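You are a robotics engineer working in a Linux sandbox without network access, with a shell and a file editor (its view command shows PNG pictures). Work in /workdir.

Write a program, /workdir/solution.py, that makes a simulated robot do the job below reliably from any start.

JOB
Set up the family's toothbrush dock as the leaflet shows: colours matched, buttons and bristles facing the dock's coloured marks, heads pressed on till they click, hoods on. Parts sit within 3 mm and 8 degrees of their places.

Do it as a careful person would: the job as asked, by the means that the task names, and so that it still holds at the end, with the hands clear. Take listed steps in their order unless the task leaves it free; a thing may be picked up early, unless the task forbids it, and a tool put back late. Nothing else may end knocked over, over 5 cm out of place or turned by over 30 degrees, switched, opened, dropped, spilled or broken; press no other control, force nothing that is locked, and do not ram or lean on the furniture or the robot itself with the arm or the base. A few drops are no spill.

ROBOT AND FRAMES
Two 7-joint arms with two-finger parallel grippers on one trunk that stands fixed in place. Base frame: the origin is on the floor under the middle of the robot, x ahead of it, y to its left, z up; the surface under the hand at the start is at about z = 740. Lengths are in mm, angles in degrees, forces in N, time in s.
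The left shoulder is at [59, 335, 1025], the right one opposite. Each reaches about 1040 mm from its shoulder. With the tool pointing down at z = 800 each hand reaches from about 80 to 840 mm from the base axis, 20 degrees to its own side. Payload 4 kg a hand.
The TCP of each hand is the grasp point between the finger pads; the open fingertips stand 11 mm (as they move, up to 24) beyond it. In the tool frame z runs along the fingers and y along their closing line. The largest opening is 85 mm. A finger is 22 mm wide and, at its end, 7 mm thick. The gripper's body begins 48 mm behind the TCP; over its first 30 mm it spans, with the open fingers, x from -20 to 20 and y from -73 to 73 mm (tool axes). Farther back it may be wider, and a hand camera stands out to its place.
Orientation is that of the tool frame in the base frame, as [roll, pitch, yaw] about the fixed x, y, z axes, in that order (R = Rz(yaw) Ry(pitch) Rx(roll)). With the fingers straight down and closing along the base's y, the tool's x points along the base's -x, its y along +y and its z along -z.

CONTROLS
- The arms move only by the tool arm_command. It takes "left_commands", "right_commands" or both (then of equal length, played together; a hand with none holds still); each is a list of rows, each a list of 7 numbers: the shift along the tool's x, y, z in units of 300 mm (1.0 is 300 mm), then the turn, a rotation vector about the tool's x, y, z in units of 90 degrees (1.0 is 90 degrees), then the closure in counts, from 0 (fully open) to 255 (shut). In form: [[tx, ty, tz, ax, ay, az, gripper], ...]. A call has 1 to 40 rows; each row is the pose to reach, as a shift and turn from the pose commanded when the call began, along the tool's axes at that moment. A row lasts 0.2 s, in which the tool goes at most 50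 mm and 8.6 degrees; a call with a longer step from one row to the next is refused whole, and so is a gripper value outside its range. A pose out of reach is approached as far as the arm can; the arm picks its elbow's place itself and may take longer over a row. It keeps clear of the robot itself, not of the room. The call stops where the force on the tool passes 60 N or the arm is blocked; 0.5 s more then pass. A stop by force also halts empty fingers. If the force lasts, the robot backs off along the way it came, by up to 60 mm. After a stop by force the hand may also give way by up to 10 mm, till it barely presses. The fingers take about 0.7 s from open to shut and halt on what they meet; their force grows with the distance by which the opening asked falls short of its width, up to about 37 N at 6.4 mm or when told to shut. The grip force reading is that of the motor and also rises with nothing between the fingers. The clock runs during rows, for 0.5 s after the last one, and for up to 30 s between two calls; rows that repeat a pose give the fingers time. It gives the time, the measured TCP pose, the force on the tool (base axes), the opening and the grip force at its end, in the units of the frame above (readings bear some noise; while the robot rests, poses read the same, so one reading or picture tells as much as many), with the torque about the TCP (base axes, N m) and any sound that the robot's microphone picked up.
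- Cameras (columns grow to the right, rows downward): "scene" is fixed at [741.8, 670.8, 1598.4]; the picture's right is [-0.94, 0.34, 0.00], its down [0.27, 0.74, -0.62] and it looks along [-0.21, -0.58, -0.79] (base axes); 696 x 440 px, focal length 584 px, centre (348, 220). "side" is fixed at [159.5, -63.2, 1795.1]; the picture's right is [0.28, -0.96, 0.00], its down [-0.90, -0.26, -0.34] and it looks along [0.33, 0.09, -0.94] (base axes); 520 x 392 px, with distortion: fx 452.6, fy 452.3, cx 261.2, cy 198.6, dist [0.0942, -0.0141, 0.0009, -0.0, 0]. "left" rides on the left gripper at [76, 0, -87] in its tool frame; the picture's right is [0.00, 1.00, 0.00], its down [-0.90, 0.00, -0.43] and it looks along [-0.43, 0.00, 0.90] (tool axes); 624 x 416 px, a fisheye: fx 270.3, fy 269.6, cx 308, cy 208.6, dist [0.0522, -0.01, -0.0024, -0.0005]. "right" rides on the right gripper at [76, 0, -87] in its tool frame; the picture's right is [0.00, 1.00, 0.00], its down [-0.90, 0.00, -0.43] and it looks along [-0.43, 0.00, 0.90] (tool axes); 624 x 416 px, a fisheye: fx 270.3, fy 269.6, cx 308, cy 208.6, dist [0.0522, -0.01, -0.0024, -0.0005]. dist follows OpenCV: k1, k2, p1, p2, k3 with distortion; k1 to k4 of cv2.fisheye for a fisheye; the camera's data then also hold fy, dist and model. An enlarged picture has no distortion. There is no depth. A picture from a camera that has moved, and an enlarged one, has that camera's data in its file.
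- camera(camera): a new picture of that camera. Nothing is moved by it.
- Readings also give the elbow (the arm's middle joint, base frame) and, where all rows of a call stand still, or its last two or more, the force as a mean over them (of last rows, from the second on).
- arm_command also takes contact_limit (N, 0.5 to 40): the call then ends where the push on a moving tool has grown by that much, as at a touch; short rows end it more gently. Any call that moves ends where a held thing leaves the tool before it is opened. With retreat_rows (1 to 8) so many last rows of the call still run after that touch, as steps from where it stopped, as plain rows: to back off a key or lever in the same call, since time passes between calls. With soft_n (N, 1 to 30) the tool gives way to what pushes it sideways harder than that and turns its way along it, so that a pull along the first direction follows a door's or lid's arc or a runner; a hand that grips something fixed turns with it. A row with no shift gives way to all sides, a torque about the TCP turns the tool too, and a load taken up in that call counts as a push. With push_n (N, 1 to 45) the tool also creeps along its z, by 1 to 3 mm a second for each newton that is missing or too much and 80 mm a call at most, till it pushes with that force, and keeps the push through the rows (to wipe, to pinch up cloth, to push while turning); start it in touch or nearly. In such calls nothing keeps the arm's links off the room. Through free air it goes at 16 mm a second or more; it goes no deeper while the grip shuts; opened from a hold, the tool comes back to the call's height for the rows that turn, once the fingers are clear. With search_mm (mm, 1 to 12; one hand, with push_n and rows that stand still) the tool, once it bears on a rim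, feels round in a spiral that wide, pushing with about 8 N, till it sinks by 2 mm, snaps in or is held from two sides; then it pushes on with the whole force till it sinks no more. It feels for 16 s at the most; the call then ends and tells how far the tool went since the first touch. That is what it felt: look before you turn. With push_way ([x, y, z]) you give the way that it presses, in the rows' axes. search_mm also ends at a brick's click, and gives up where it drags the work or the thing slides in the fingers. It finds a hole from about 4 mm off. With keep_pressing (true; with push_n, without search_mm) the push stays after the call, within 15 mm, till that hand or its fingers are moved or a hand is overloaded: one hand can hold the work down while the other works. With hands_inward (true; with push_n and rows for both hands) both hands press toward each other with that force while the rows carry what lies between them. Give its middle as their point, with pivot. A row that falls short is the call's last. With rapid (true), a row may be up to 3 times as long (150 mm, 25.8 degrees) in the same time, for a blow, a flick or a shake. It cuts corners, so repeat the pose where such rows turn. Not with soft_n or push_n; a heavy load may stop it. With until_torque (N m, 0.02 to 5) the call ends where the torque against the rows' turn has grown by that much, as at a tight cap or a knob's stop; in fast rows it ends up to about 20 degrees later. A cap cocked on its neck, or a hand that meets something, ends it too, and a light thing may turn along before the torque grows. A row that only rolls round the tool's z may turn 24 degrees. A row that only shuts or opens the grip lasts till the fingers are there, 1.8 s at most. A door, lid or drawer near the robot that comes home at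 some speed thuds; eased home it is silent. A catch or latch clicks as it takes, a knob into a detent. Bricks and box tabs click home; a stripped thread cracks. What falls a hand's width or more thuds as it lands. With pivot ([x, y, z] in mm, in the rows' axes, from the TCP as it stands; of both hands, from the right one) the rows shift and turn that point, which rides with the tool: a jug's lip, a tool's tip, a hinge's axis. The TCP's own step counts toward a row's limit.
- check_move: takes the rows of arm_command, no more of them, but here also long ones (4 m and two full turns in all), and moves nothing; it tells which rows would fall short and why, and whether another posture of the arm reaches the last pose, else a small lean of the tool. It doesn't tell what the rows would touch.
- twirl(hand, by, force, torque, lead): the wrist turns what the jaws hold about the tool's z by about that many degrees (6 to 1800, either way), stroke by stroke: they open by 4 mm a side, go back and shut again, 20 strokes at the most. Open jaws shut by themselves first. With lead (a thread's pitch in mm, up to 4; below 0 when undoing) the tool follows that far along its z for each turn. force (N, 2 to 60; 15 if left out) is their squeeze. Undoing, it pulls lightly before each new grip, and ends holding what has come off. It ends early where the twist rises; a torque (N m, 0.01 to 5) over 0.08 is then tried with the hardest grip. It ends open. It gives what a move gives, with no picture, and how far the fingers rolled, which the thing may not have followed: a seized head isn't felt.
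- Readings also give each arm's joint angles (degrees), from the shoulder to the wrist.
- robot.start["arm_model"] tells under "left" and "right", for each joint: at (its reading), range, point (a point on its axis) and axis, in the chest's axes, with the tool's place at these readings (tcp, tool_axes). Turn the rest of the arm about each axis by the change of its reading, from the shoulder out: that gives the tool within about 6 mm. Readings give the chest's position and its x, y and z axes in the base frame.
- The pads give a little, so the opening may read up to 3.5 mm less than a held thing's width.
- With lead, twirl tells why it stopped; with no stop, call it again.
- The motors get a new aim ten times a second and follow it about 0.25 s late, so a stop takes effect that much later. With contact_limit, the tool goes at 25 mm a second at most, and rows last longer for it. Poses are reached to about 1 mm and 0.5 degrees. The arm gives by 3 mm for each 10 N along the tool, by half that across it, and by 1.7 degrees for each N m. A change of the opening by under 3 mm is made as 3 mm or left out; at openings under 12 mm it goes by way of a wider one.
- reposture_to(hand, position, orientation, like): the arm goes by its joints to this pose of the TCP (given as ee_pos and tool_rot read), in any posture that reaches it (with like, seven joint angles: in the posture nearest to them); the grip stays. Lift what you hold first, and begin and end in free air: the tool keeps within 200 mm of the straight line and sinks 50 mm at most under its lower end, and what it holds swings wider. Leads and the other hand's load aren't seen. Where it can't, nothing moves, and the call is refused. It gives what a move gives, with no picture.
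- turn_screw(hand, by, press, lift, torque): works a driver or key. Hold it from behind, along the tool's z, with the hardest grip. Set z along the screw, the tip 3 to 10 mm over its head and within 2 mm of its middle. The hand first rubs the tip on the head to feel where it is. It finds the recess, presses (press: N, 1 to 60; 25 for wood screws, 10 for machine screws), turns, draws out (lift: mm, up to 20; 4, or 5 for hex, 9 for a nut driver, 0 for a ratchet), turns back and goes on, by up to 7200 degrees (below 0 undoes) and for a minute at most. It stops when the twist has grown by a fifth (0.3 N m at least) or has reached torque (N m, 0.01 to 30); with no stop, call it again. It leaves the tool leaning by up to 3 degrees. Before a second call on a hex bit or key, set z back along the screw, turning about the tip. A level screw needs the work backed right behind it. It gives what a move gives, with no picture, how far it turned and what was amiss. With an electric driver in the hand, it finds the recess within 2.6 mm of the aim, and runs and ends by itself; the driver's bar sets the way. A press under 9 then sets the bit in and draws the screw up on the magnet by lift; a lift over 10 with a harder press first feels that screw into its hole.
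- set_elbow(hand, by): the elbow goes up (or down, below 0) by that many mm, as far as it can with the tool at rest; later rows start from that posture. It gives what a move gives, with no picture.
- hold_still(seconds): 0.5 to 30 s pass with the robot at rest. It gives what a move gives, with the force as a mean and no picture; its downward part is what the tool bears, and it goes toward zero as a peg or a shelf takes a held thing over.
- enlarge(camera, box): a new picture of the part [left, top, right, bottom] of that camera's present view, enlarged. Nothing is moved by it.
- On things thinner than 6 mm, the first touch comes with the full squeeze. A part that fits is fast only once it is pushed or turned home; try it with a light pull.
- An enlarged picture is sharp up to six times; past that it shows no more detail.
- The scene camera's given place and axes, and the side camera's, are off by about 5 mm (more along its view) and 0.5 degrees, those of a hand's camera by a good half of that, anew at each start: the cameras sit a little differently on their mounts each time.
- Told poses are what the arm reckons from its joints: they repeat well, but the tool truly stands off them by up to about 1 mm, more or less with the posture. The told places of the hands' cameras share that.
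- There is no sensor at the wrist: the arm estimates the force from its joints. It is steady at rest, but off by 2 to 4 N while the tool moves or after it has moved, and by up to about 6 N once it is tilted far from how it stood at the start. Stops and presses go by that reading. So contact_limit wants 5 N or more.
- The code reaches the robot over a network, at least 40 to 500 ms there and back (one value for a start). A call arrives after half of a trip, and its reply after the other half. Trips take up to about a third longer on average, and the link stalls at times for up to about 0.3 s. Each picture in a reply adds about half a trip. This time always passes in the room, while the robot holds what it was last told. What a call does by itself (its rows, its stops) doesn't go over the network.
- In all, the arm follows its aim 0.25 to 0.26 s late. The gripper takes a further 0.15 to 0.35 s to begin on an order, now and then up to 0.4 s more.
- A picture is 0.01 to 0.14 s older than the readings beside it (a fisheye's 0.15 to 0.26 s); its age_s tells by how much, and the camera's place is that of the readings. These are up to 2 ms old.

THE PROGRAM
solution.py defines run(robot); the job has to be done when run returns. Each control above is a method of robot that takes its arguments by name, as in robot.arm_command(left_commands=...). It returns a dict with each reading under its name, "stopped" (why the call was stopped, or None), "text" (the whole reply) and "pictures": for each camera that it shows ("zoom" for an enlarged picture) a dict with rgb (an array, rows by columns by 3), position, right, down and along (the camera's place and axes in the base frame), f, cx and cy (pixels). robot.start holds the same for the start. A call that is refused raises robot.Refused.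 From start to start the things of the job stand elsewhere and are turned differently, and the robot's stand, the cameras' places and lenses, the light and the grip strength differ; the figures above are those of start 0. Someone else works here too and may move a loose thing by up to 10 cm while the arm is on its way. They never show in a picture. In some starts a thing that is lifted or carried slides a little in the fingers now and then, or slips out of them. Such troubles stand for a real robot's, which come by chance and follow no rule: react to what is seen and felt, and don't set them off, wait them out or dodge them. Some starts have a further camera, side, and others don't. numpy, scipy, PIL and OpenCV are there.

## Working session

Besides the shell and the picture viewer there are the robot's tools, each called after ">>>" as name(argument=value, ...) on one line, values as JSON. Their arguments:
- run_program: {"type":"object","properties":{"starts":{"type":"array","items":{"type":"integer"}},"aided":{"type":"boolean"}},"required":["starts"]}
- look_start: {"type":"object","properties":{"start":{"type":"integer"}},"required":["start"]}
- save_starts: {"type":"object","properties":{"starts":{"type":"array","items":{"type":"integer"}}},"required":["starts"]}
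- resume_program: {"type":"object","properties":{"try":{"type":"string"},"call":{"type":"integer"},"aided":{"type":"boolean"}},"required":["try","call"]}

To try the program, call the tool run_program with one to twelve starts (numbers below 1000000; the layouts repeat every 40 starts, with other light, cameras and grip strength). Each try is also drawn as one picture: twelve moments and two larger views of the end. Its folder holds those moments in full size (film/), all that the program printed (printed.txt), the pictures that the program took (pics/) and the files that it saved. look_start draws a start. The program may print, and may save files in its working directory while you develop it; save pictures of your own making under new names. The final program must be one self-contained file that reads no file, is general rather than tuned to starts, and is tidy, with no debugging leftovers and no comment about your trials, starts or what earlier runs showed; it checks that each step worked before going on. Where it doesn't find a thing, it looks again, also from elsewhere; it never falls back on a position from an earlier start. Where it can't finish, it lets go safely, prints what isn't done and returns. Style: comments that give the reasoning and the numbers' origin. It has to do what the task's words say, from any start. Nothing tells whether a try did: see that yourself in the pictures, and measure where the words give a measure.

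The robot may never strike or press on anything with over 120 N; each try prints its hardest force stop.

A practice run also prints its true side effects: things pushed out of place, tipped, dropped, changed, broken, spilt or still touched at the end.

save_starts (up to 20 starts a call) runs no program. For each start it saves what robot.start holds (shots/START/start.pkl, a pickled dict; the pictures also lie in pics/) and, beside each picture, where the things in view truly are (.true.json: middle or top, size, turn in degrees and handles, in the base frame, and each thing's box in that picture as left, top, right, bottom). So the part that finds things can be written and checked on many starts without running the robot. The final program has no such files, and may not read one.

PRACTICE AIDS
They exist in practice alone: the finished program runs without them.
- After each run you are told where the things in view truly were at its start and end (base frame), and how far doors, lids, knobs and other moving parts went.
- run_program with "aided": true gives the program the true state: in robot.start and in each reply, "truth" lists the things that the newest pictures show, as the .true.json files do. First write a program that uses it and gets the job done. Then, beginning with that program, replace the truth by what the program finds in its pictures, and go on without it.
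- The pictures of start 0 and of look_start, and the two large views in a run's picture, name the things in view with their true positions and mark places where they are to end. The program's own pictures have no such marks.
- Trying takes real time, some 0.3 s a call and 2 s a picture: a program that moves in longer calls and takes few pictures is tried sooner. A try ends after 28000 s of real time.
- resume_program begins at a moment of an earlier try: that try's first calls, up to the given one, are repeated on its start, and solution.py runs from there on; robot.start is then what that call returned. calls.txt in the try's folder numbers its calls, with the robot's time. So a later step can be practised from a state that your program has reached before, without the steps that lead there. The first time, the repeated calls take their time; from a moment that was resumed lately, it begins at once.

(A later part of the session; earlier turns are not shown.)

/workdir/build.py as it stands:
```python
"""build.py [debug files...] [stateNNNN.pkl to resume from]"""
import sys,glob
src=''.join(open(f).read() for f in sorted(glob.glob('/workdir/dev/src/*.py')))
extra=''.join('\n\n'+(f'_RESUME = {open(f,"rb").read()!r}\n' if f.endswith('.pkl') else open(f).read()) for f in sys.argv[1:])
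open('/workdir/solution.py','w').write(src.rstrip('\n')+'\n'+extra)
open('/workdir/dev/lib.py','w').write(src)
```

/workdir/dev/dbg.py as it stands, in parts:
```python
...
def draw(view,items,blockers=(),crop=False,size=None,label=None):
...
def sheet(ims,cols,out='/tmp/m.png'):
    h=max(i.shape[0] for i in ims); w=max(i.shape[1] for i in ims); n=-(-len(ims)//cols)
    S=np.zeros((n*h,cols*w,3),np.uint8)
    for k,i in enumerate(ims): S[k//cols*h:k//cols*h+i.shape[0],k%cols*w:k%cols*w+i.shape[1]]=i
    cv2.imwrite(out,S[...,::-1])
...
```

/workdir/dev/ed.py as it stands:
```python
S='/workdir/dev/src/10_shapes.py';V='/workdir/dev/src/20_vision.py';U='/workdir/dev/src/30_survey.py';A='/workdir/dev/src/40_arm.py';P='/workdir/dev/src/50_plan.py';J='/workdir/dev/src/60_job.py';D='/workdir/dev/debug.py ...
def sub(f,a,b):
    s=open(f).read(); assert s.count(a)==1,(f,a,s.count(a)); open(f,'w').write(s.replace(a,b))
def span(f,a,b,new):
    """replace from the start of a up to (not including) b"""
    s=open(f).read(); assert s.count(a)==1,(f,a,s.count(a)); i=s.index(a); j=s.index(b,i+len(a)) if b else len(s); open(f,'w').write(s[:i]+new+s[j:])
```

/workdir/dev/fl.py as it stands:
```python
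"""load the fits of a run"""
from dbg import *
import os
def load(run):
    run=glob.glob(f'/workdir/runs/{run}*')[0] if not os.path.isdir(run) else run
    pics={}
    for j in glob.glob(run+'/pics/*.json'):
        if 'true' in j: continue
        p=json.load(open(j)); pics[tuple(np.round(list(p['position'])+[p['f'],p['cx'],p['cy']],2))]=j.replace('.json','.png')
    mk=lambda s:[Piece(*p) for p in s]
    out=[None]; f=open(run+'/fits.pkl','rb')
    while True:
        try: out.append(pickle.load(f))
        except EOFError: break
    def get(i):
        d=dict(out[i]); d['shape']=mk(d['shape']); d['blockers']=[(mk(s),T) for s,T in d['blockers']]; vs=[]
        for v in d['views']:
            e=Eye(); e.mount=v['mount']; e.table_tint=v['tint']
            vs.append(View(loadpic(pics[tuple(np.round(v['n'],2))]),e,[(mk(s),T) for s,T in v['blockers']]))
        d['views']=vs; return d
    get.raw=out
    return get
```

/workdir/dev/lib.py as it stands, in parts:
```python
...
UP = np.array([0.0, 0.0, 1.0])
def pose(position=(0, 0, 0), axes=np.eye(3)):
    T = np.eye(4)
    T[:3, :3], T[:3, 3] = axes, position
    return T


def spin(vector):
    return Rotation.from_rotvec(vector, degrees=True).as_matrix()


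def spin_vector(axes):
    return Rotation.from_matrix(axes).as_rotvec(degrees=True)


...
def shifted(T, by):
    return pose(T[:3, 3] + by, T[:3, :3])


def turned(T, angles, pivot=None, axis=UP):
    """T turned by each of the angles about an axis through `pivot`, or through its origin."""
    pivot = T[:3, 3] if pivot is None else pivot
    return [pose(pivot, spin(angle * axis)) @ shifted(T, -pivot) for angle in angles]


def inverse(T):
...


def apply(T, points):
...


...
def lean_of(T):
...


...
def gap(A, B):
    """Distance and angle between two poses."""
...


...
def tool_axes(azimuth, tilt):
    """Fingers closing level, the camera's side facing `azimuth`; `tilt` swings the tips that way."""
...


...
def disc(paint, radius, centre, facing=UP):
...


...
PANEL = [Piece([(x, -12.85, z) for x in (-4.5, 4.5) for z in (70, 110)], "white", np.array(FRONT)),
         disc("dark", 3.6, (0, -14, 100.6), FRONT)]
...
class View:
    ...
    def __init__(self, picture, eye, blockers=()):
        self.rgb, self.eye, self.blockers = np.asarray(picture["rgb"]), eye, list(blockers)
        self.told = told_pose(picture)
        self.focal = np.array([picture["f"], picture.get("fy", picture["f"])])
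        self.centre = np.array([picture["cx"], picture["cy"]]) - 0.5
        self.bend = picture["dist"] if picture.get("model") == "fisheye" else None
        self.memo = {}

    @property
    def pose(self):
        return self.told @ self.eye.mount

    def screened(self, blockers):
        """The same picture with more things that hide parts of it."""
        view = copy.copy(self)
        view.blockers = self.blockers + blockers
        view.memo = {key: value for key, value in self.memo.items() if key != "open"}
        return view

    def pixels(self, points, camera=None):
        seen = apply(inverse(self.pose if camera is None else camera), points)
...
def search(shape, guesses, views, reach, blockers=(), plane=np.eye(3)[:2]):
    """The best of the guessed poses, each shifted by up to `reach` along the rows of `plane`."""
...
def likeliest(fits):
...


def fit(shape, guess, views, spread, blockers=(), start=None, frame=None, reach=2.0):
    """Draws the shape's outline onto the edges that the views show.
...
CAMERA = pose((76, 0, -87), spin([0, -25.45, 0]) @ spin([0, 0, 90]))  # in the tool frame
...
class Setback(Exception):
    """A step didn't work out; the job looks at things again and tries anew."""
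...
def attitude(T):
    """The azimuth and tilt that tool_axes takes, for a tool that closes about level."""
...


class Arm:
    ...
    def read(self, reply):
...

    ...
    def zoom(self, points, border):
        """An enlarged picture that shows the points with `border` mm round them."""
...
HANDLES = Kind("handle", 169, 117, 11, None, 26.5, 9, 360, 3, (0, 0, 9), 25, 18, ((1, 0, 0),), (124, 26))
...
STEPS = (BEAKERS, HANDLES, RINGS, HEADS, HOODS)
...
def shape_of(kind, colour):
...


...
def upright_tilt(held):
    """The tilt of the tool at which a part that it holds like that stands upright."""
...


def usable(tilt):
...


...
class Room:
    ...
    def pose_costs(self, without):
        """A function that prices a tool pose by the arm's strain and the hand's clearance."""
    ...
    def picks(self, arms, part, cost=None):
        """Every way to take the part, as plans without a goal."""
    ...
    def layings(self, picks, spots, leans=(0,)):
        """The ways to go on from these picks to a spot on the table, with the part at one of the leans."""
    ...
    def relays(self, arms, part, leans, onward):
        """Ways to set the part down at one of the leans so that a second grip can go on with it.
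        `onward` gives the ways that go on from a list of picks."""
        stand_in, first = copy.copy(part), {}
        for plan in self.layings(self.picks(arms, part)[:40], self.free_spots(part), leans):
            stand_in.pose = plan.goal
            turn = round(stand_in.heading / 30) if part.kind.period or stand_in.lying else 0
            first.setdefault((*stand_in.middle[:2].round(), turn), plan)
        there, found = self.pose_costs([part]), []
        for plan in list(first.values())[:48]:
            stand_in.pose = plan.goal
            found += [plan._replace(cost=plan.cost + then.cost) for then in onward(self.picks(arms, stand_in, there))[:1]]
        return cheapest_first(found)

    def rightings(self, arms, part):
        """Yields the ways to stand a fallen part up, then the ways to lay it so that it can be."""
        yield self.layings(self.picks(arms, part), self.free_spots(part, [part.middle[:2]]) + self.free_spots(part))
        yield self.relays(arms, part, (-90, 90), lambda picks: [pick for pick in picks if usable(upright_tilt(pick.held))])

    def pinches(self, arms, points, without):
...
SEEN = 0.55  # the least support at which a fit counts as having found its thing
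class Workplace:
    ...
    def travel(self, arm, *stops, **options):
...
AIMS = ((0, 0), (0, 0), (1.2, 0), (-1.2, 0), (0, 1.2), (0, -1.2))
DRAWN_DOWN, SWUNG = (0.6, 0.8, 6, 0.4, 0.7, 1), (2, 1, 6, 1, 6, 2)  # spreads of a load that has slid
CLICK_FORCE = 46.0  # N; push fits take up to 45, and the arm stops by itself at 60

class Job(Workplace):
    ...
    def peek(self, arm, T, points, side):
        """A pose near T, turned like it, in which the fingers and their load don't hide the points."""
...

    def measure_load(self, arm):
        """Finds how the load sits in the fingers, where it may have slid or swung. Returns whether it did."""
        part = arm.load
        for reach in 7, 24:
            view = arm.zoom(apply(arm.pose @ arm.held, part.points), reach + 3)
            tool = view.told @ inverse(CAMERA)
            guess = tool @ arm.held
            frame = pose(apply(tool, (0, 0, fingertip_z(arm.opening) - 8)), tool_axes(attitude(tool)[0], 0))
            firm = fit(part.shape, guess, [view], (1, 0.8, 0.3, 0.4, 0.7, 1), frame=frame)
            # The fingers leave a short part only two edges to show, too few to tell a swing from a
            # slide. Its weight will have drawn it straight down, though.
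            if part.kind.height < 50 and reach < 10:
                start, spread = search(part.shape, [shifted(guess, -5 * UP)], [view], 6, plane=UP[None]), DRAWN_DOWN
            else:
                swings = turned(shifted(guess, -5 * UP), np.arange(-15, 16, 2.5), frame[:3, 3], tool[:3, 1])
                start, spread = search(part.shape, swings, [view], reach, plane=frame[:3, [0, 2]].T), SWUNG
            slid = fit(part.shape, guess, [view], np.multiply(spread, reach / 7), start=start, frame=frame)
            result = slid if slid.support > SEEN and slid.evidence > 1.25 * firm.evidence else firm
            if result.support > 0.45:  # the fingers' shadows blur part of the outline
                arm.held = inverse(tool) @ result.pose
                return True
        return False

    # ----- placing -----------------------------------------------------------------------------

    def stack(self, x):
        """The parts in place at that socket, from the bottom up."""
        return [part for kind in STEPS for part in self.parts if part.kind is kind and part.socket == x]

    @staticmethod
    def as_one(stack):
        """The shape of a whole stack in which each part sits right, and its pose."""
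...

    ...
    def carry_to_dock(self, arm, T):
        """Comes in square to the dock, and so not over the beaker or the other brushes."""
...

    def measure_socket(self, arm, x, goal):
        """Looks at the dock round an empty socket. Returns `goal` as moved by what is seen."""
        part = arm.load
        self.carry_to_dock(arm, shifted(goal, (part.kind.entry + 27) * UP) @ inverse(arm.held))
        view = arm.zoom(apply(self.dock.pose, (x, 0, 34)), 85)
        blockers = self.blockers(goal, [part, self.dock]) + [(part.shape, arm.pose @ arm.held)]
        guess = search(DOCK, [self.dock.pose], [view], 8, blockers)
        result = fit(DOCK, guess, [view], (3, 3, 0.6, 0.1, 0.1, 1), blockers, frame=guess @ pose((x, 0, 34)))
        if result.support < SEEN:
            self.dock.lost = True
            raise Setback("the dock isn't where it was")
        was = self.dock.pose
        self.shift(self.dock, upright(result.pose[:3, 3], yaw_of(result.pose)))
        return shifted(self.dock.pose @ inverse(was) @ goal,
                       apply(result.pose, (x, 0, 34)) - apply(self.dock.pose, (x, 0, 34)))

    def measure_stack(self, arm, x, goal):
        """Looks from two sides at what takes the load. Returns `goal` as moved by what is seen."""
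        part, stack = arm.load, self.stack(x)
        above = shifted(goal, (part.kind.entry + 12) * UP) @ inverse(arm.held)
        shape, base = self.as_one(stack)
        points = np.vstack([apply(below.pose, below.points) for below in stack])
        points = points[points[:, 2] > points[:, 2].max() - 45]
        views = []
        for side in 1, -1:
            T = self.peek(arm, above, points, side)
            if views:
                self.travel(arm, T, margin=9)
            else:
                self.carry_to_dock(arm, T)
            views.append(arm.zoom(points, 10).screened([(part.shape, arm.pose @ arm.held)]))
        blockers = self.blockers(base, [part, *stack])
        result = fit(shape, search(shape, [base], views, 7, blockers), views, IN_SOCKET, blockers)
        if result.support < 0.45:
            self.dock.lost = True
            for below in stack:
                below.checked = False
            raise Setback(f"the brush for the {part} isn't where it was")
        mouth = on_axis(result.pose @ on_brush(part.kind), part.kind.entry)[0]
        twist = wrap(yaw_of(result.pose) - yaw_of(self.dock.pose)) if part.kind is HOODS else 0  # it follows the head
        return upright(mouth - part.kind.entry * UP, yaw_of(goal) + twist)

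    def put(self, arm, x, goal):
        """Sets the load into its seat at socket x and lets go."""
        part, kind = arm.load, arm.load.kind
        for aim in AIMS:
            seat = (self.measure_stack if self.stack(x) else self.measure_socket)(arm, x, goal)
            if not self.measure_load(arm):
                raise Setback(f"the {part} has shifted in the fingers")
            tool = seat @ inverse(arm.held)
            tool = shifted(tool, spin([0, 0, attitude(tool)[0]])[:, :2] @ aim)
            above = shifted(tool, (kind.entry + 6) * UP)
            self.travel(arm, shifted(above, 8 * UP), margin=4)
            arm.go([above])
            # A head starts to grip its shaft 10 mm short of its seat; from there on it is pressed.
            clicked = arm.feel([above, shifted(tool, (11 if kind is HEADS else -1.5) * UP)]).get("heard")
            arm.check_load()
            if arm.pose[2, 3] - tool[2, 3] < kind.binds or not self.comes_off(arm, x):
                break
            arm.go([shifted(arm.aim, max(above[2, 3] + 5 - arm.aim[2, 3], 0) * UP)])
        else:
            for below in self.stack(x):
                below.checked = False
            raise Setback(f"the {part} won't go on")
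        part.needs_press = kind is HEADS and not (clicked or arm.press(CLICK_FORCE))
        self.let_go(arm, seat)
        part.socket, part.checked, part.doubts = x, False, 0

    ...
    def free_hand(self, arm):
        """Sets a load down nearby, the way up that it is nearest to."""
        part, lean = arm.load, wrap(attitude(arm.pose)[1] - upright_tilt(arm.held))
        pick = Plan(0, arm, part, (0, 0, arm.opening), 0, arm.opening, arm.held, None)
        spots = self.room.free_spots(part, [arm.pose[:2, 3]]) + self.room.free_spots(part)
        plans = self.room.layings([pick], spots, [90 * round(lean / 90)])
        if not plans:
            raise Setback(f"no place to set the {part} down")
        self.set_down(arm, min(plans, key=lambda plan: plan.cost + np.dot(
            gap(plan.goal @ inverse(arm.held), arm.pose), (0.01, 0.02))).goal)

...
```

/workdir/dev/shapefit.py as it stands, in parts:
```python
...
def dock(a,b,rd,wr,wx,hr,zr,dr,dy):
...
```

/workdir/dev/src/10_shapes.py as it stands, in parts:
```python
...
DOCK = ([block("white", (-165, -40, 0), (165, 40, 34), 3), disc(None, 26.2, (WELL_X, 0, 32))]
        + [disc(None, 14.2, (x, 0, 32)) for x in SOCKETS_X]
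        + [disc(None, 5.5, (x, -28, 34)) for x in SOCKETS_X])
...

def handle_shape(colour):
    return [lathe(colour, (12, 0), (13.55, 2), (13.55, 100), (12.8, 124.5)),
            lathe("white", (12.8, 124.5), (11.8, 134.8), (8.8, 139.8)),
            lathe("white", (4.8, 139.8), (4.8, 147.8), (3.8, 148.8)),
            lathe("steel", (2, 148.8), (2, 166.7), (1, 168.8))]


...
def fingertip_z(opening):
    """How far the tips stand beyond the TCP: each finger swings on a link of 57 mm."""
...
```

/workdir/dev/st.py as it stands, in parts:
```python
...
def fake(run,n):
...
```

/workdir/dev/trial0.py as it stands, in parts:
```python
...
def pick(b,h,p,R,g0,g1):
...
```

View /tmp/m.png

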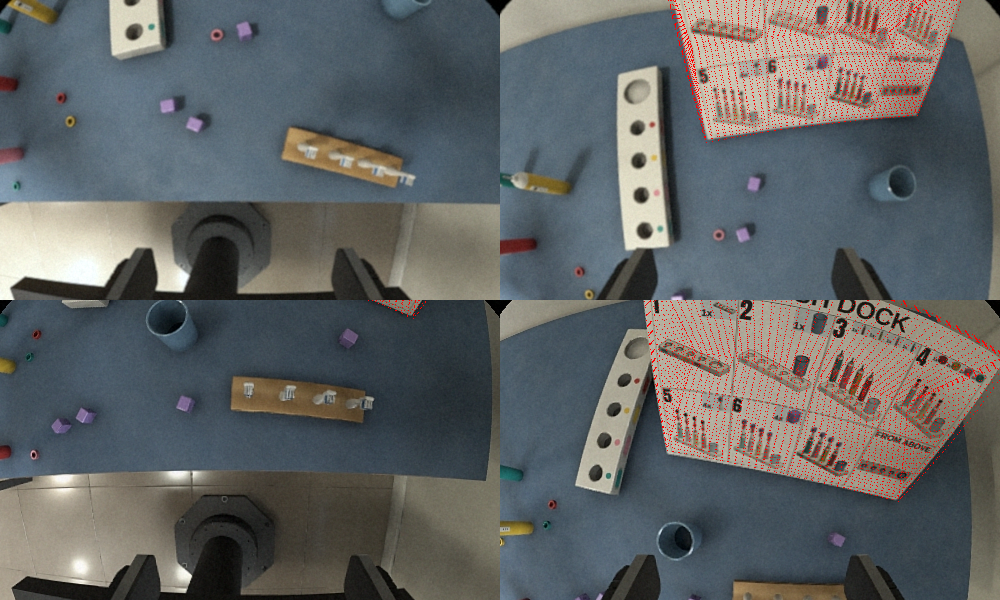

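```bash
cd /workdir && grep -m1 -B9 "SLID beaker" runs/024_start13/log.txt | cut -c1-150 | grep -v fit; grep -E "^ *(7[0-4]) " runs/024_start13/calls.txt | cut -c1-200; cat > /tmp/t9.py <<'EOF'
import sys; sys.path.insert(0,'/workdir/dev')
from st import *
job=fake('024_start13',sorted(int(f[-8:-4]) for f in glob.glob('/workdir/runs/024_start13/state*.pkl'))[0])
EOF
sed -n 1,30p dev/st.py
```

```text
      #64 r take (718.7 -345.3 865.6 az-75 t62) e[ 0.   0.1 -0.5] w71.2 F[ 0.4 -1.6 -0.6] J[  44   74   54   62   12   62 -102]
      #66 r reach_for (721.6 -356.7 846.1 az-75 t62) e[-0.2  0.5 -0.1] w71.2 F[ 0.  -1.1 -1. ] J[  43   76   53   61   12   61 -102]
      #67 r reach_for (721.8 -356.9 820.8 az-75 t62) e[-0.   0.3 -0.4] w71.2 F[ 0.  -3.4  0.5] J[  42   79   53   61   11   60 -104]
      #69 r grip (721.9 -356.9 821.2 az-75 t62) e w55.6 F[ 0.1 -3.2  0.6] J[  42   79   53   61   11   60 -104]
      #70 r take (721.9 -357.4 835.7 az-75 t62) e[-0.  -0.3  0.5] w55.6 F[ 0.1 -2.6 -1.9] J[  42   77   53   61   12   60 -103]
  PUT call 70
        truth rinsing beaker [ 723 -360  794] y-116 t0
!! SLID beaker by [-19.4  -1.8   7.6] tool [ -2.4  -0.4 -20.7] t28 call 73
70 147.3 s arm_command
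71 147.4 s check_move
72 156.2 s arm_command
73 165.0 s arm_command
74 167.1 s arm_command
"""offline job from a run's state"""
from dbg import *
import types
def fake(run,n):
    run=glob.glob(f'/workdir/runs/{run}*')[0]
    f=max(s for s in glob.glob(run+'/state*.pkl') if int(s[-8:-4])<=n); d=pickle.load(open(f,'rb'))
    st=pickle.load(open(glob.glob('/workdir/shots/*/start.pkl')[0],'rb'))
    s=Job(types.SimpleNamespace(start=st,Refused=KeyError))
    for a, v in zip(s.arms, d['arms']): a.eye.mount, a.eye.table_tint, a.shift, a.commanded, a.asked_opening = v
    s.room.set_table(np.unpackbits(d['table'])[:GRID[..., 0].size].reshape(GRID.shape[:2]) > 0); s.colours = d['colours']
    s.dock, s.rack, s.leaflet = [Body(nm, sh, v[0]) for nm, sh, v in zip(('dock','rack','leaflet'),(DOCK, RACK, LEAFLET), d['fixed'])]
    s.parts = []
    for k, c, T, more in d['parts']:
        s.parts.append(Part(STEPS[k], c, T)); vars(s.parts[-1]).update(more)
    s.room.bodies = [s.dock, s.leaflet, s.rack, *s.parts]; s.run=run
    return s
def wide(s,name):
    p=loadpic(f'{s.run}/pics/{name}.png'); arm=s.arms['left' in name]
    return View(p,arm.eye,[(finger_shape(85)+HAND_BODY[:1],told_pose(p)@inverse(CAMERA))])
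def chart_im(c,box=(330,900,-550,550),k=3):
    i0,i1,j0,j1=[int(v) for v in ((box[0]-200)/3,(box[1]-200)/3,(box[2]+750)/3,(box[3]+750)/3)]
    c=np.asarray(c,np.float32)[i0:i1,j0:j1][::-1,::-1]
    if c.ndim==2: c=np.dstack([c]*3)
    return cv2.resize(np.uint8(np.clip(c,0,1)*255),None,fx=k,fy=k,interpolation=cv2.INTER_NEAREST)
```

```bash
cd /workdir && cat > /tmp/t10.py <<'EOF'
import sys; sys.path.insert(0,'/workdir/dev')
from fl import *
CREASES=[disc(None,r,(0,0,z)) for r,z in ((11.8,134.8),(8.8,139.8),(4.8,147.8),(1.1,168.8))]
def kind_of(s):
    h=max(p.corners[:,2].max() for p in s); return min(STEPS,key=lambda k:abs(k.height-h))
def meas(kind,shape,guess,view,frame,reach):
    tool=view.told@inverse(CAMERA)
    firm=fit(shape,guess,[view],(1,0.8,0.3,0.4,0.7,1),frame=frame)
    down=fit(shape,guess,[view],DRAWN_DOWN,start=search(shape,[shifted(guess,-5*UP)],[view],6,plane=UP[None]),frame=frame)
    res=[]
    lim=3000/(kind.height+20)
    for T in turned(shifted(guess,-5*UP),np.linspace(-lim,lim,11),frame[:3,3],frame[:3,1]):
        start=search(shape,turned(T,(-5,0,5),frame[:3,3],frame[:3,0]),[view],reach,plane=frame[:3,[0,2]].T)
        res.append(fit(shape,guess,[view],(8,1.5,10,3,12,4),start=start,frame=frame))
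    return firm,down,likeliest(res)
def d(r,guess,frame):
    c=inverse(frame)@r.pose@inverse(guess)@frame
    return '%s%s s%.2f e%.0f'%(c[:3,3].round().astype(int),spin_vector(c[:3,:3]).round().astype(int),r.support,r.evidence)
if __name__=='__main__':
  ims=[]
  for run,idx in ('024_start6',(60,63,69)),('024_start11',(72,75,78)),('023_start11',(63,65)),('024_start13',(20,22)):
    L=load(run)
    for i in idx:
        f=L(i); kind=kind_of(f['shape']); shape=shape_of(kind,f['shape'][0].paint)+(CREASES+PANEL if kind is HANDLES else [])
        t=time.time(); R=meas(kind,shape,f['guess'],f['views'][0],f['k']['frame'],20)
        print(run[-2:],i,*[d(r,f['guess'],f['k']['frame']) for r in R],'lean %.1f'%lean_of(likeliest(R).pose),'%.1fs'%(time.time()-t),sep=' | ')
        ims.append(draw(f['views'][0],[(shape,likeliest(R).pose)],crop=True,size=260))
  sheet(ims,5)
EOF
python3 /tmp/t10.py
```

```text
t6 | 60 | [0 0 0][0 0 0] s0.52 e35 | [0 0 3][0 0 0] s0.66 e81 | [0 0 3][ 0  0 -1] s0.67 e81 | lean 0.6 | 2.1s
t6 | 63 | [0 0 0][0 0 0] s0.51 e32 | [0 0 0][0 0 0] s0.50 e31 | [2 0 1][ 1  8 -2] s0.71 e92 | lean 8.0 | 2.1s
t6 | 69 | [0 0 0][0 1 0] s0.49 e26 | [0 0 0][0 1 0] s0.48 e25 | [1 0 0][ 1  6 -2] s0.75 e104 | lean 6.1 | 2.4s
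11 | 72 | [-1  1  0][0 1 0] s0.08 e-120 | [0 1 9][0 1 0] s0.14 e-95 | [ 4 -1 15][7 0 1] s0.61 e64 | lean 7.0 | 1.8s
11 | 75 | [0 0 0][ 0 -1  0] s0.36 e-10 | [0 0 0][ 0 -1  0] s0.36 e-13 | [-1  1  2][ 7 10  0] s0.66 e80 | lean 12.0 | 2.3s
11 | 78 | [0 0 0][ 0 -1  0] s0.36 e-11 | [0 0 1][0 0 0] s0.36 e-11 | [-1  0  2][7 9 1] s0.69 e87 | lean 11.3 | 2.3s
11 | 63 | [0 0 0][0 0 0] s0.17 e-69 | [ 0  0 -1][ 0 -1  0] s0.16 e-71 | [-13  -1  16][ 4 -3  0] s0.79 e116 | lean 4.7 | 1.4s
11 | 65 | [ 0 -1  0][0 0 0] s0.19 e-65 | [ 0 -1 -1][0 0 0] s0.18 e-69 | [-13  -1  15][ 2 -3  0] s0.74 e105 | lean 3.9 | 1.4s
13 | 20 | [0 0 0][0 0 0] s0.09 e-91 | [-1  0 11][0 0 0] s0.16 e-70 | [-4  0  1][  1 -28   0] s0.88 e114 | lean 28.3 | 0.9s
13 | 22 | [0 0 0][0 0 0] s0.14 e-78 | [-1  0 10][0 0 0] s0.20 e-59 | [-3  0  2][  0 -28   2] s0.89 e118 | lean 28.0 | 0.9s
```

View /tmp/m.png

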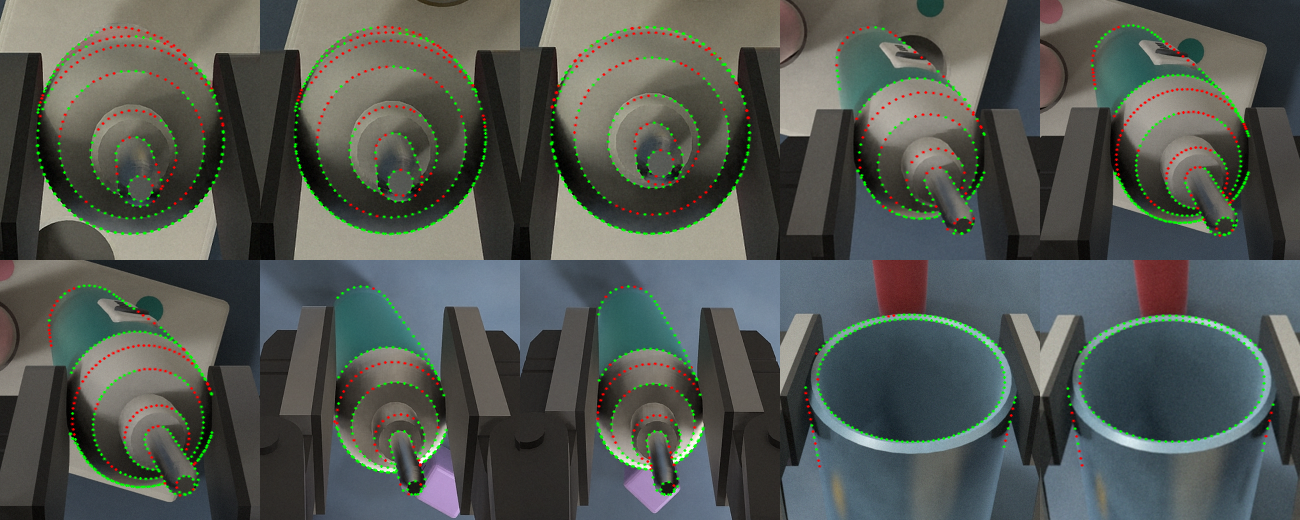

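```bash
cd /workdir && sed -i 's/((11.8,134.8),(8.8/((8.8/' /tmp/t10.py && cat > /tmp/t11.py <<'EOF'
exec(open('/tmp/t10.py').read().split("if __name__")[0])
import collections
S=collections.defaultdict(list)
for run in sys.argv[1:]:
    L=load(run)
    for i,r in enumerate(L.raw):
        if not r or r['who']!='measure_load' or 'start' in r['k']: continue
        f=L(i); kind=kind_of(f['shape']); shape=shape_of(kind,f['shape'][0].paint)+(CREASES+PANEL if kind is HANDLES else [])
        R=meas(kind,shape,f['guess'],f['views'][0],f['k']['frame'],20); b=likeliest(R)
        foot=np.linalg.norm((b.pose-R[0].pose)[:3,3]); S[kind.name].append((R[0].support,b.evidence/max(R[0].evidence,1),foot))
        if b.evidence>1.15*R[0].evidence and foot>1 and not (run=='024_start6' and 59<i<80) and not (run=='024_start11' and 71<i<92): print(run[-2:],i,kind.name[:6],*[d(r,f['guess'],f['k']['frame']) for r in R],sep='|')
for k,v in S.items(): v=np.array(v); print(k,len(v),'firm support',np.percentile(v[:,0],[0,10,50]),'ratio',np.percentile(v[:,1],[50,90]))
EOF
(python3 /tmp/t11.py 024_start6 024_start12 023_start9 023_start10 > /tmp/o1.txt &  python3 /tmp/t11.py 024_start11 024_start13 023_start7 023_start8 > /tmp/o2.txt; wait); cat /tmp/o1.txt /tmp/o2.txt
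```

```text
12|135|head|[0 0 0][0 0 0] s0.77 e48|[0 0 2][0 0 0] s0.82 e53|[-1  0  2][0 0 0] s0.86 e58
t9|158|hood|[1 0 0][ 0 -3  0] s0.80 e17|[0 0 1][0 0 0] s0.84 e17|[ 3 -1 -7][-1 -8  0] s0.82 e27
t9|175|hood|[1 0 0][ 0 -3  0] s0.84 e18|[0 0 0][0 0 0] s0.89 e19|[-2  0  9][1 2 0] s0.88 e28
t9|192|hood|[0 0 0][0 0 0] s0.92 e20|[ 0  0 -1][0 0 0] s0.93 e20|[ 3  0 -9][  1 -29   0] s0.79 e25
t9|205|hood|[0 0 0][0 0 0] s0.98 e22|[0 0 0][0 0 0] s0.98 e22|[ 3  0 -9][  1 -29   0] s0.82 e27
10|135|hood|[0 0 0][0 1 0] s0.93 e24|[ 0  0 -1][0 0 0] s0.95 e25|[ 0  0 -1][-1  0  0] s0.95 e33
10|144|hood|[0 0 0][0 1 0] s0.87 e22|[ 0  0 -1][0 0 0] s0.86 e21|[ 3  0 -8][ 2 -4  0] s0.81 e27
beaker 4 firm support [0.7  0.71 0.74] ratio [1.   1.07]
handle 27 firm support [0.34 0.52 0.74] ratio [1.03 3.05]
collar ring 17 firm support [0.84 0.91 0.96] ratio [1.01 1.07]
head 16 firm support [0.72 0.76 0.8 ] ratio [1.05 1.1 ]
hood 18 firm support [0.8  0.83 0.93] ratio [1.07 1.41]
11|234|hood|[-2  0  0][0 2 0] s0.96 e22|[ 0 -1 -4][0 0 0] s0.96 e33|[-1 -1 -2][-1  1  0] s0.98 e34
11|243|hood|[0 0 0][ 0 -1  0] s0.88 e18|[0 0 1][0 0 0] s0.90 e19|[-2 -1  8][-1  1  0] s0.86 e25
13|20|beaker|[0 0 0][0 0 0] s0.09 e-91|[-1  0 11][0 0 0] s0.16 e-70|[-4  0  1][  1 -28   0] s0.88 e114
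13|22|beaker|[0 0 0][0 0 0] s0.14 e-78|[-1  0 10][0 0 0] s0.20 e-59|[-3  0  2][  0 -28   2] s0.89 e118
13|72|handle|[1 0 0][0 1 0] s0.21 e-46|[ 0  0 16][0 0 0] s0.53 e32|[ 0  0 15][-1 -2  0] s0.74 e82
13|194|hood|[0 0 0][0 0 0] s0.86 e20|[0 0 0][0 0 0] s0.87 e21|[ 2  0 -7][ -3 -28   0] s0.83 e27
t7|142|hood|[0 0 1][0 0 0] s0.98 e21|[0 0 2][0 0 0] s0.98 e21|[0 1 2][ 0 -2  0] s0.96 e30
t7|154|hood|[0 0 0][ 0 -1  0] s0.92 e24|[0 0 1][0 0 0] s0.92 e24|[ 3 -1 -7][ -2 -27   0] s0.84 e29
t7|169|hood|[0 0 0][0 0 0] s0.83 e19|[2 0 7][0 2 0] s0.87 e21|[1 0 2][0 4 0] s0.95 e25
t8|70|handle|[0 0 0][ 0  0 -1] s0.73 e57|[0 0 0][ 0  0 -1] s0.77 e63|[0 0 6][2 6 0] s0.77 e79
t8|75|handle|[-1  0  0][ 0 -1  0] s0.71 e93|[0 0 0][ 0 -1  0] s0.72 e93|[-6  0  1][0 1 0] s0.76 e109
t8|106|collar|[-1  0  1][0 2 0] s0.77 e24|[-1  0  1][0 2 0] s0.75 e22|[0 0 0][0 7 0] s0.85 e28
t8|132|head|[0 0 0][0 0 0] s0.73 e28|[ 1  0 -3][ 0 -1  0] s0.84 e38|[ 1  0 -4][ 0 -1  0] s0.79 e33
t8|140|head|[1 0 0][ 0 -1  0] s0.76 e46|[0 0 3][0 0 0] s0.80 e51|[0 0 3][0 0 0] s0.82 e54
beaker 6 firm support [0.09 0.12 0.71] ratio [  1.01 116.37]
handle 27 firm support [0.11 0.36 0.74] ratio [ 1.04 78.55]
collar ring 17 firm support [0.77 0.86 0.96] ratio [1.01 1.16]
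head 21 firm support [0.73 0.77 0.82] ratio [1.02 1.15]
hood 18 firm support [0.83 0.85 0.94] ratio [1.1  1.46]
```

```bash
cd /workdir && cat > /tmp/e6.py <<'EOF'
import sys; sys.path.insert(0,'/workdir/dev')
from ed import *
sub(S,'''

def handle_shape(''','''# Creases in a handle's top. Seen from the hand that holds it, they tell which way it leans.
CREASES = [disc(None, r, (0, 0, z)) for r, z in ((8.8, 139.8), (4.8, 147.8), (1.1, 168.8))]


def handle_shape(''')
sub(J,'''DRAWN_DOWN, SWUNG = (0.6, 0.8, 6, 0.4, 0.7, 1), (2, 1, 6, 1, 6, 2)  # spreads of a load that has slid
''','''# The spreads of a load's pose: as gripped, drawn down by its weight, and thrown about.
FIRM, DRAWN_DOWN, SWUNG = (1, 0.8, 0.3, 0.4, 0.7, 1), (0.6, 0.8, 6, 0.4, 0.7, 1), (8, 1.5, 10, 3, 12, 4)
''')
span(J,'''    def measure_load(self, arm):''','''    # ----- placing''','''    def measure_load(self, arm):
        """Finds how the load sits in the fingers, where it may have slid or swung. Returns whether it shows."""
        part = arm.load
        shape = part.shape + (CREASES + PANEL * part.yaw_known if part.kind is HANDLES else [])
        # The fingers leave little of it to see, so a wrong pose can fit too. The freer fit is
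        # therefore the last resort, and any change has to fit clearly better.
        for spread, border in (DRAWN_DOWN, 10), (SWUNG, 27):
            view = arm.zoom(apply(arm.pose @ arm.held, part.points), border)
            guess = view.tool @ arm.held
            grip = pose(apply(view.tool, (0, 0, fingertip_z(arm.opening) - 8)), tool_axes(attitude(view.tool)[0], 0))
            sunk, (place, ahead, aside) = shifted(guess, -5 * UP), grip[:3, [3, 0, 1]].T
            if spread is DRAWN_DOWN:
                starts = [search(shape, [sunk], [view], 6, plane=UP[None])]
            else:
                swings = np.linspace(-30, 30, 11) * min(100 / part.kind.height, 1)
                starts = [search(shape, turned(T, (-5, 0, 5), place, ahead), [view], 20, plane=np.array([ahead, UP]))
                          for T in turned(sunk, swings, place, aside)]
            firm = fit(shape, guess, [view], FIRM, frame=grip)
            slid = likeliest(fit(shape, guess, [view], spread, start=T, frame=grip) for T in starts)
            result = slid if slid.support > SEEN and slid.evidence > 1.25 * firm.evidence else firm
            if result.support > (0.68 if spread is DRAWN_DOWN else 0.45):
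                arm.held = inverse(view.tool) @ result.pose
                return True
        return False

''')
sub(V,'''    def screened(self, blockers):''','''    @property
    def tool(self):
        return self.told @ inverse(CAMERA)

    def screened(self, blockers):''')
span(J,'''    def measure_socket(self, arm, x, goal):''','''        guess = search(DOCK''','''    def view_seat(self, arm, x, goal):
        """Brings the load over its seat. Returns a view of the dock there, or two of the brush."""
        entry, stack, views = arm.load.kind.entry, self.stack(x), []
        if not stack:
            self.carry_to_dock(arm, shifted(goal, (entry + 27) * UP) @ inverse(arm.held))
            return [arm.zoom(apply(self.dock.pose, (x, 0, 34)), 85)]
        points = np.vstack([apply(below.pose, below.points) for below in stack])
        points = points[points[:, 2] > points[:, 2].max() - 45]
        for side in 1, -1:
            T = self.peek(arm, shifted(goal, (entry + 12) * UP) @ inverse(arm.held), points, side)
            if views:
                self.travel(arm, T, margin=9)
            else:
                self.carry_to_dock(arm, T)
            views.append(arm.zoom(points, 10))
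        return views

    def measure_socket(self, part, x, goal, views):
        """Returns `goal` as moved by what the views show of the dock round an empty socket."""
        blockers = self.blockers(goal, [part, self.dock])
''')
sub(J,'guess = search(DOCK, [self.dock.pose], [view], 8, blockers)','guess = search(DOCK, [self.dock.pose], views, 8, blockers)')
sub(J,'result = fit(DOCK, guess, [view], (3, 3, 0.6','result = fit(DOCK, guess, views, (3, 3, 0.6')
span(J,'''    def measure_stack(self, arm, x, goal):''','''        blockers = self.blockers(base, [part, *stack])''','''    def measure_stack(self, part, x, goal, views):
        """Returns `goal` as moved by what the views show of the brush that takes the part."""
        stack = self.stack(x)
        shape, base = self.as_one(stack)
''')
span(J,'''            seat = (self.measure_stack if''','''            tool = shifted(tool, spin([0, 0, attitude''','''            views, held = self.view_seat(arm, x, goal), arm.held
            seen = self.measure_load(arm)
            room = self.room.pose_costs([part, *self.stack(x)])(arm, goal @ inverse(arm.held), arm.opening + 9, 0)
            if not seen or (max(gap(held, arm.held)) > 5 and room == np.inf):
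                raise Setback(f"the {part} has shifted too far in the fingers")
            views = [view.screened([(part.shape, view.tool @ arm.held)]) for view in views]
            seat = (self.measure_stack if self.stack(x) else self.measure_socket)(part, x, goal, views)
            tool = seat @ inverse(arm.held)
''')
sub(J,'''        """Sets a load down nearby, the way up that it is nearest to."""
        part, lean''','''        """Sets a load down nearby, the way up that it is nearest to, and as level as the hand allows."""
        part, lean''')
sub(J,'''        plans = self.room.layings([pick], spots, [90 * round(lean / 90)])
''','''        plans = next(filter(None, (self.room.layings([pick], spots, 90 * round(lean / 90) + np.unique([-off, off]))
                                   for off in range(0, 46, 5))), None)
''')
sub(P,'''            found += [plan._replace(cost=plan.cost + then.cost) for then in onward(self.picks(arms, stand_in, there))[:1]]
''','''            ways_on = onward(self.picks(arms, stand_in, there))
            found += [plan._replace(cost=plan.cost + then.cost) for then in ways_on[:1]]
''')
sub(P,'''        yield self.relays(arms, part, (-90, 90), lambda picks: [pick for pick in picks if usable(upright_tilt(pick.held))])
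''','''        yield self.relays(arms, part, (-90, 90), lambda picks: [p for p in picks if usable(upright_tilt(p.held))])
''')
EOF
python3 /tmp/e6.py && python3 build.py dev/debug.py && python3 lint.py; grep -n "PANEL = " -A5 dev/src/10_shapes.py; grep -B7 "no way round" runs/024_start6/log.txt | cut -c1-140 | grep -v fit | head -8
```

```text
undefined set()
unused set()
self attrs unknown set()
long lines []
93:PANEL = [Piece([(x, -12.85, z) for x in (-4.5, 4.5) for z in (70, 110)], "white", np.array(FRONT)),
94-         disc("dark", 3.6, (0, -14, 100.6), FRONT)]
95-# Creases in a handle's top. Seen from the hand that holds it, they tell which way it leans.
96-CREASES = [disc(None, r, (0, 0, z)) for r, z in ((8.8, 139.8), (4.8, 147.8), (1.1, 168.8))]
97-
98-
FILL handle 45.0 call 81 real 130
      #83 l look_from (358.3 392.7 995.6 az-60 t30) e[ 1.3  2.3 -0.1] w84.8 F[-0.4 -1.  -2.5] J[ -99   53 -107  118   30   62   42]
      #86 l look_from (387.7 465.1 996.9 az-30 t30) e[0.4 0.5 0. ] w84.8 F[-1.6 -2.5 -1.6] J[-109   45 -102  119   32   50   26]
!! SETBACK no way round the walls call 87
!! SETBACK no way round the walls call 87
!! SETBACK no way round the walls call 87
--
      #160 l look_from (783.0 15.8 1005.3 az-0 t45) e[-0.1  0.2 -0.1] w84.8 F[-1.9 -0.5 -3.2] J[ 56  52  55  66 -34  36 -10]
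```

```bash
cd /workdir && python3 build.py dev/debug.py && python3 lint.py; wc -l solution.py; ls runs | tail -20
```

```text
undefined set()
unused set()
self attrs unknown set()
long lines []
2332 solution.py
015_start3
016_start2
016_start3
017_start4
017_start5
018_start4
019_start4
020_start4
021_start4
022_start4
023_start10
023_start11
023_start6
023_start7
023_start8
023_start9
024_start11
024_start12
024_start13
024_start6
```

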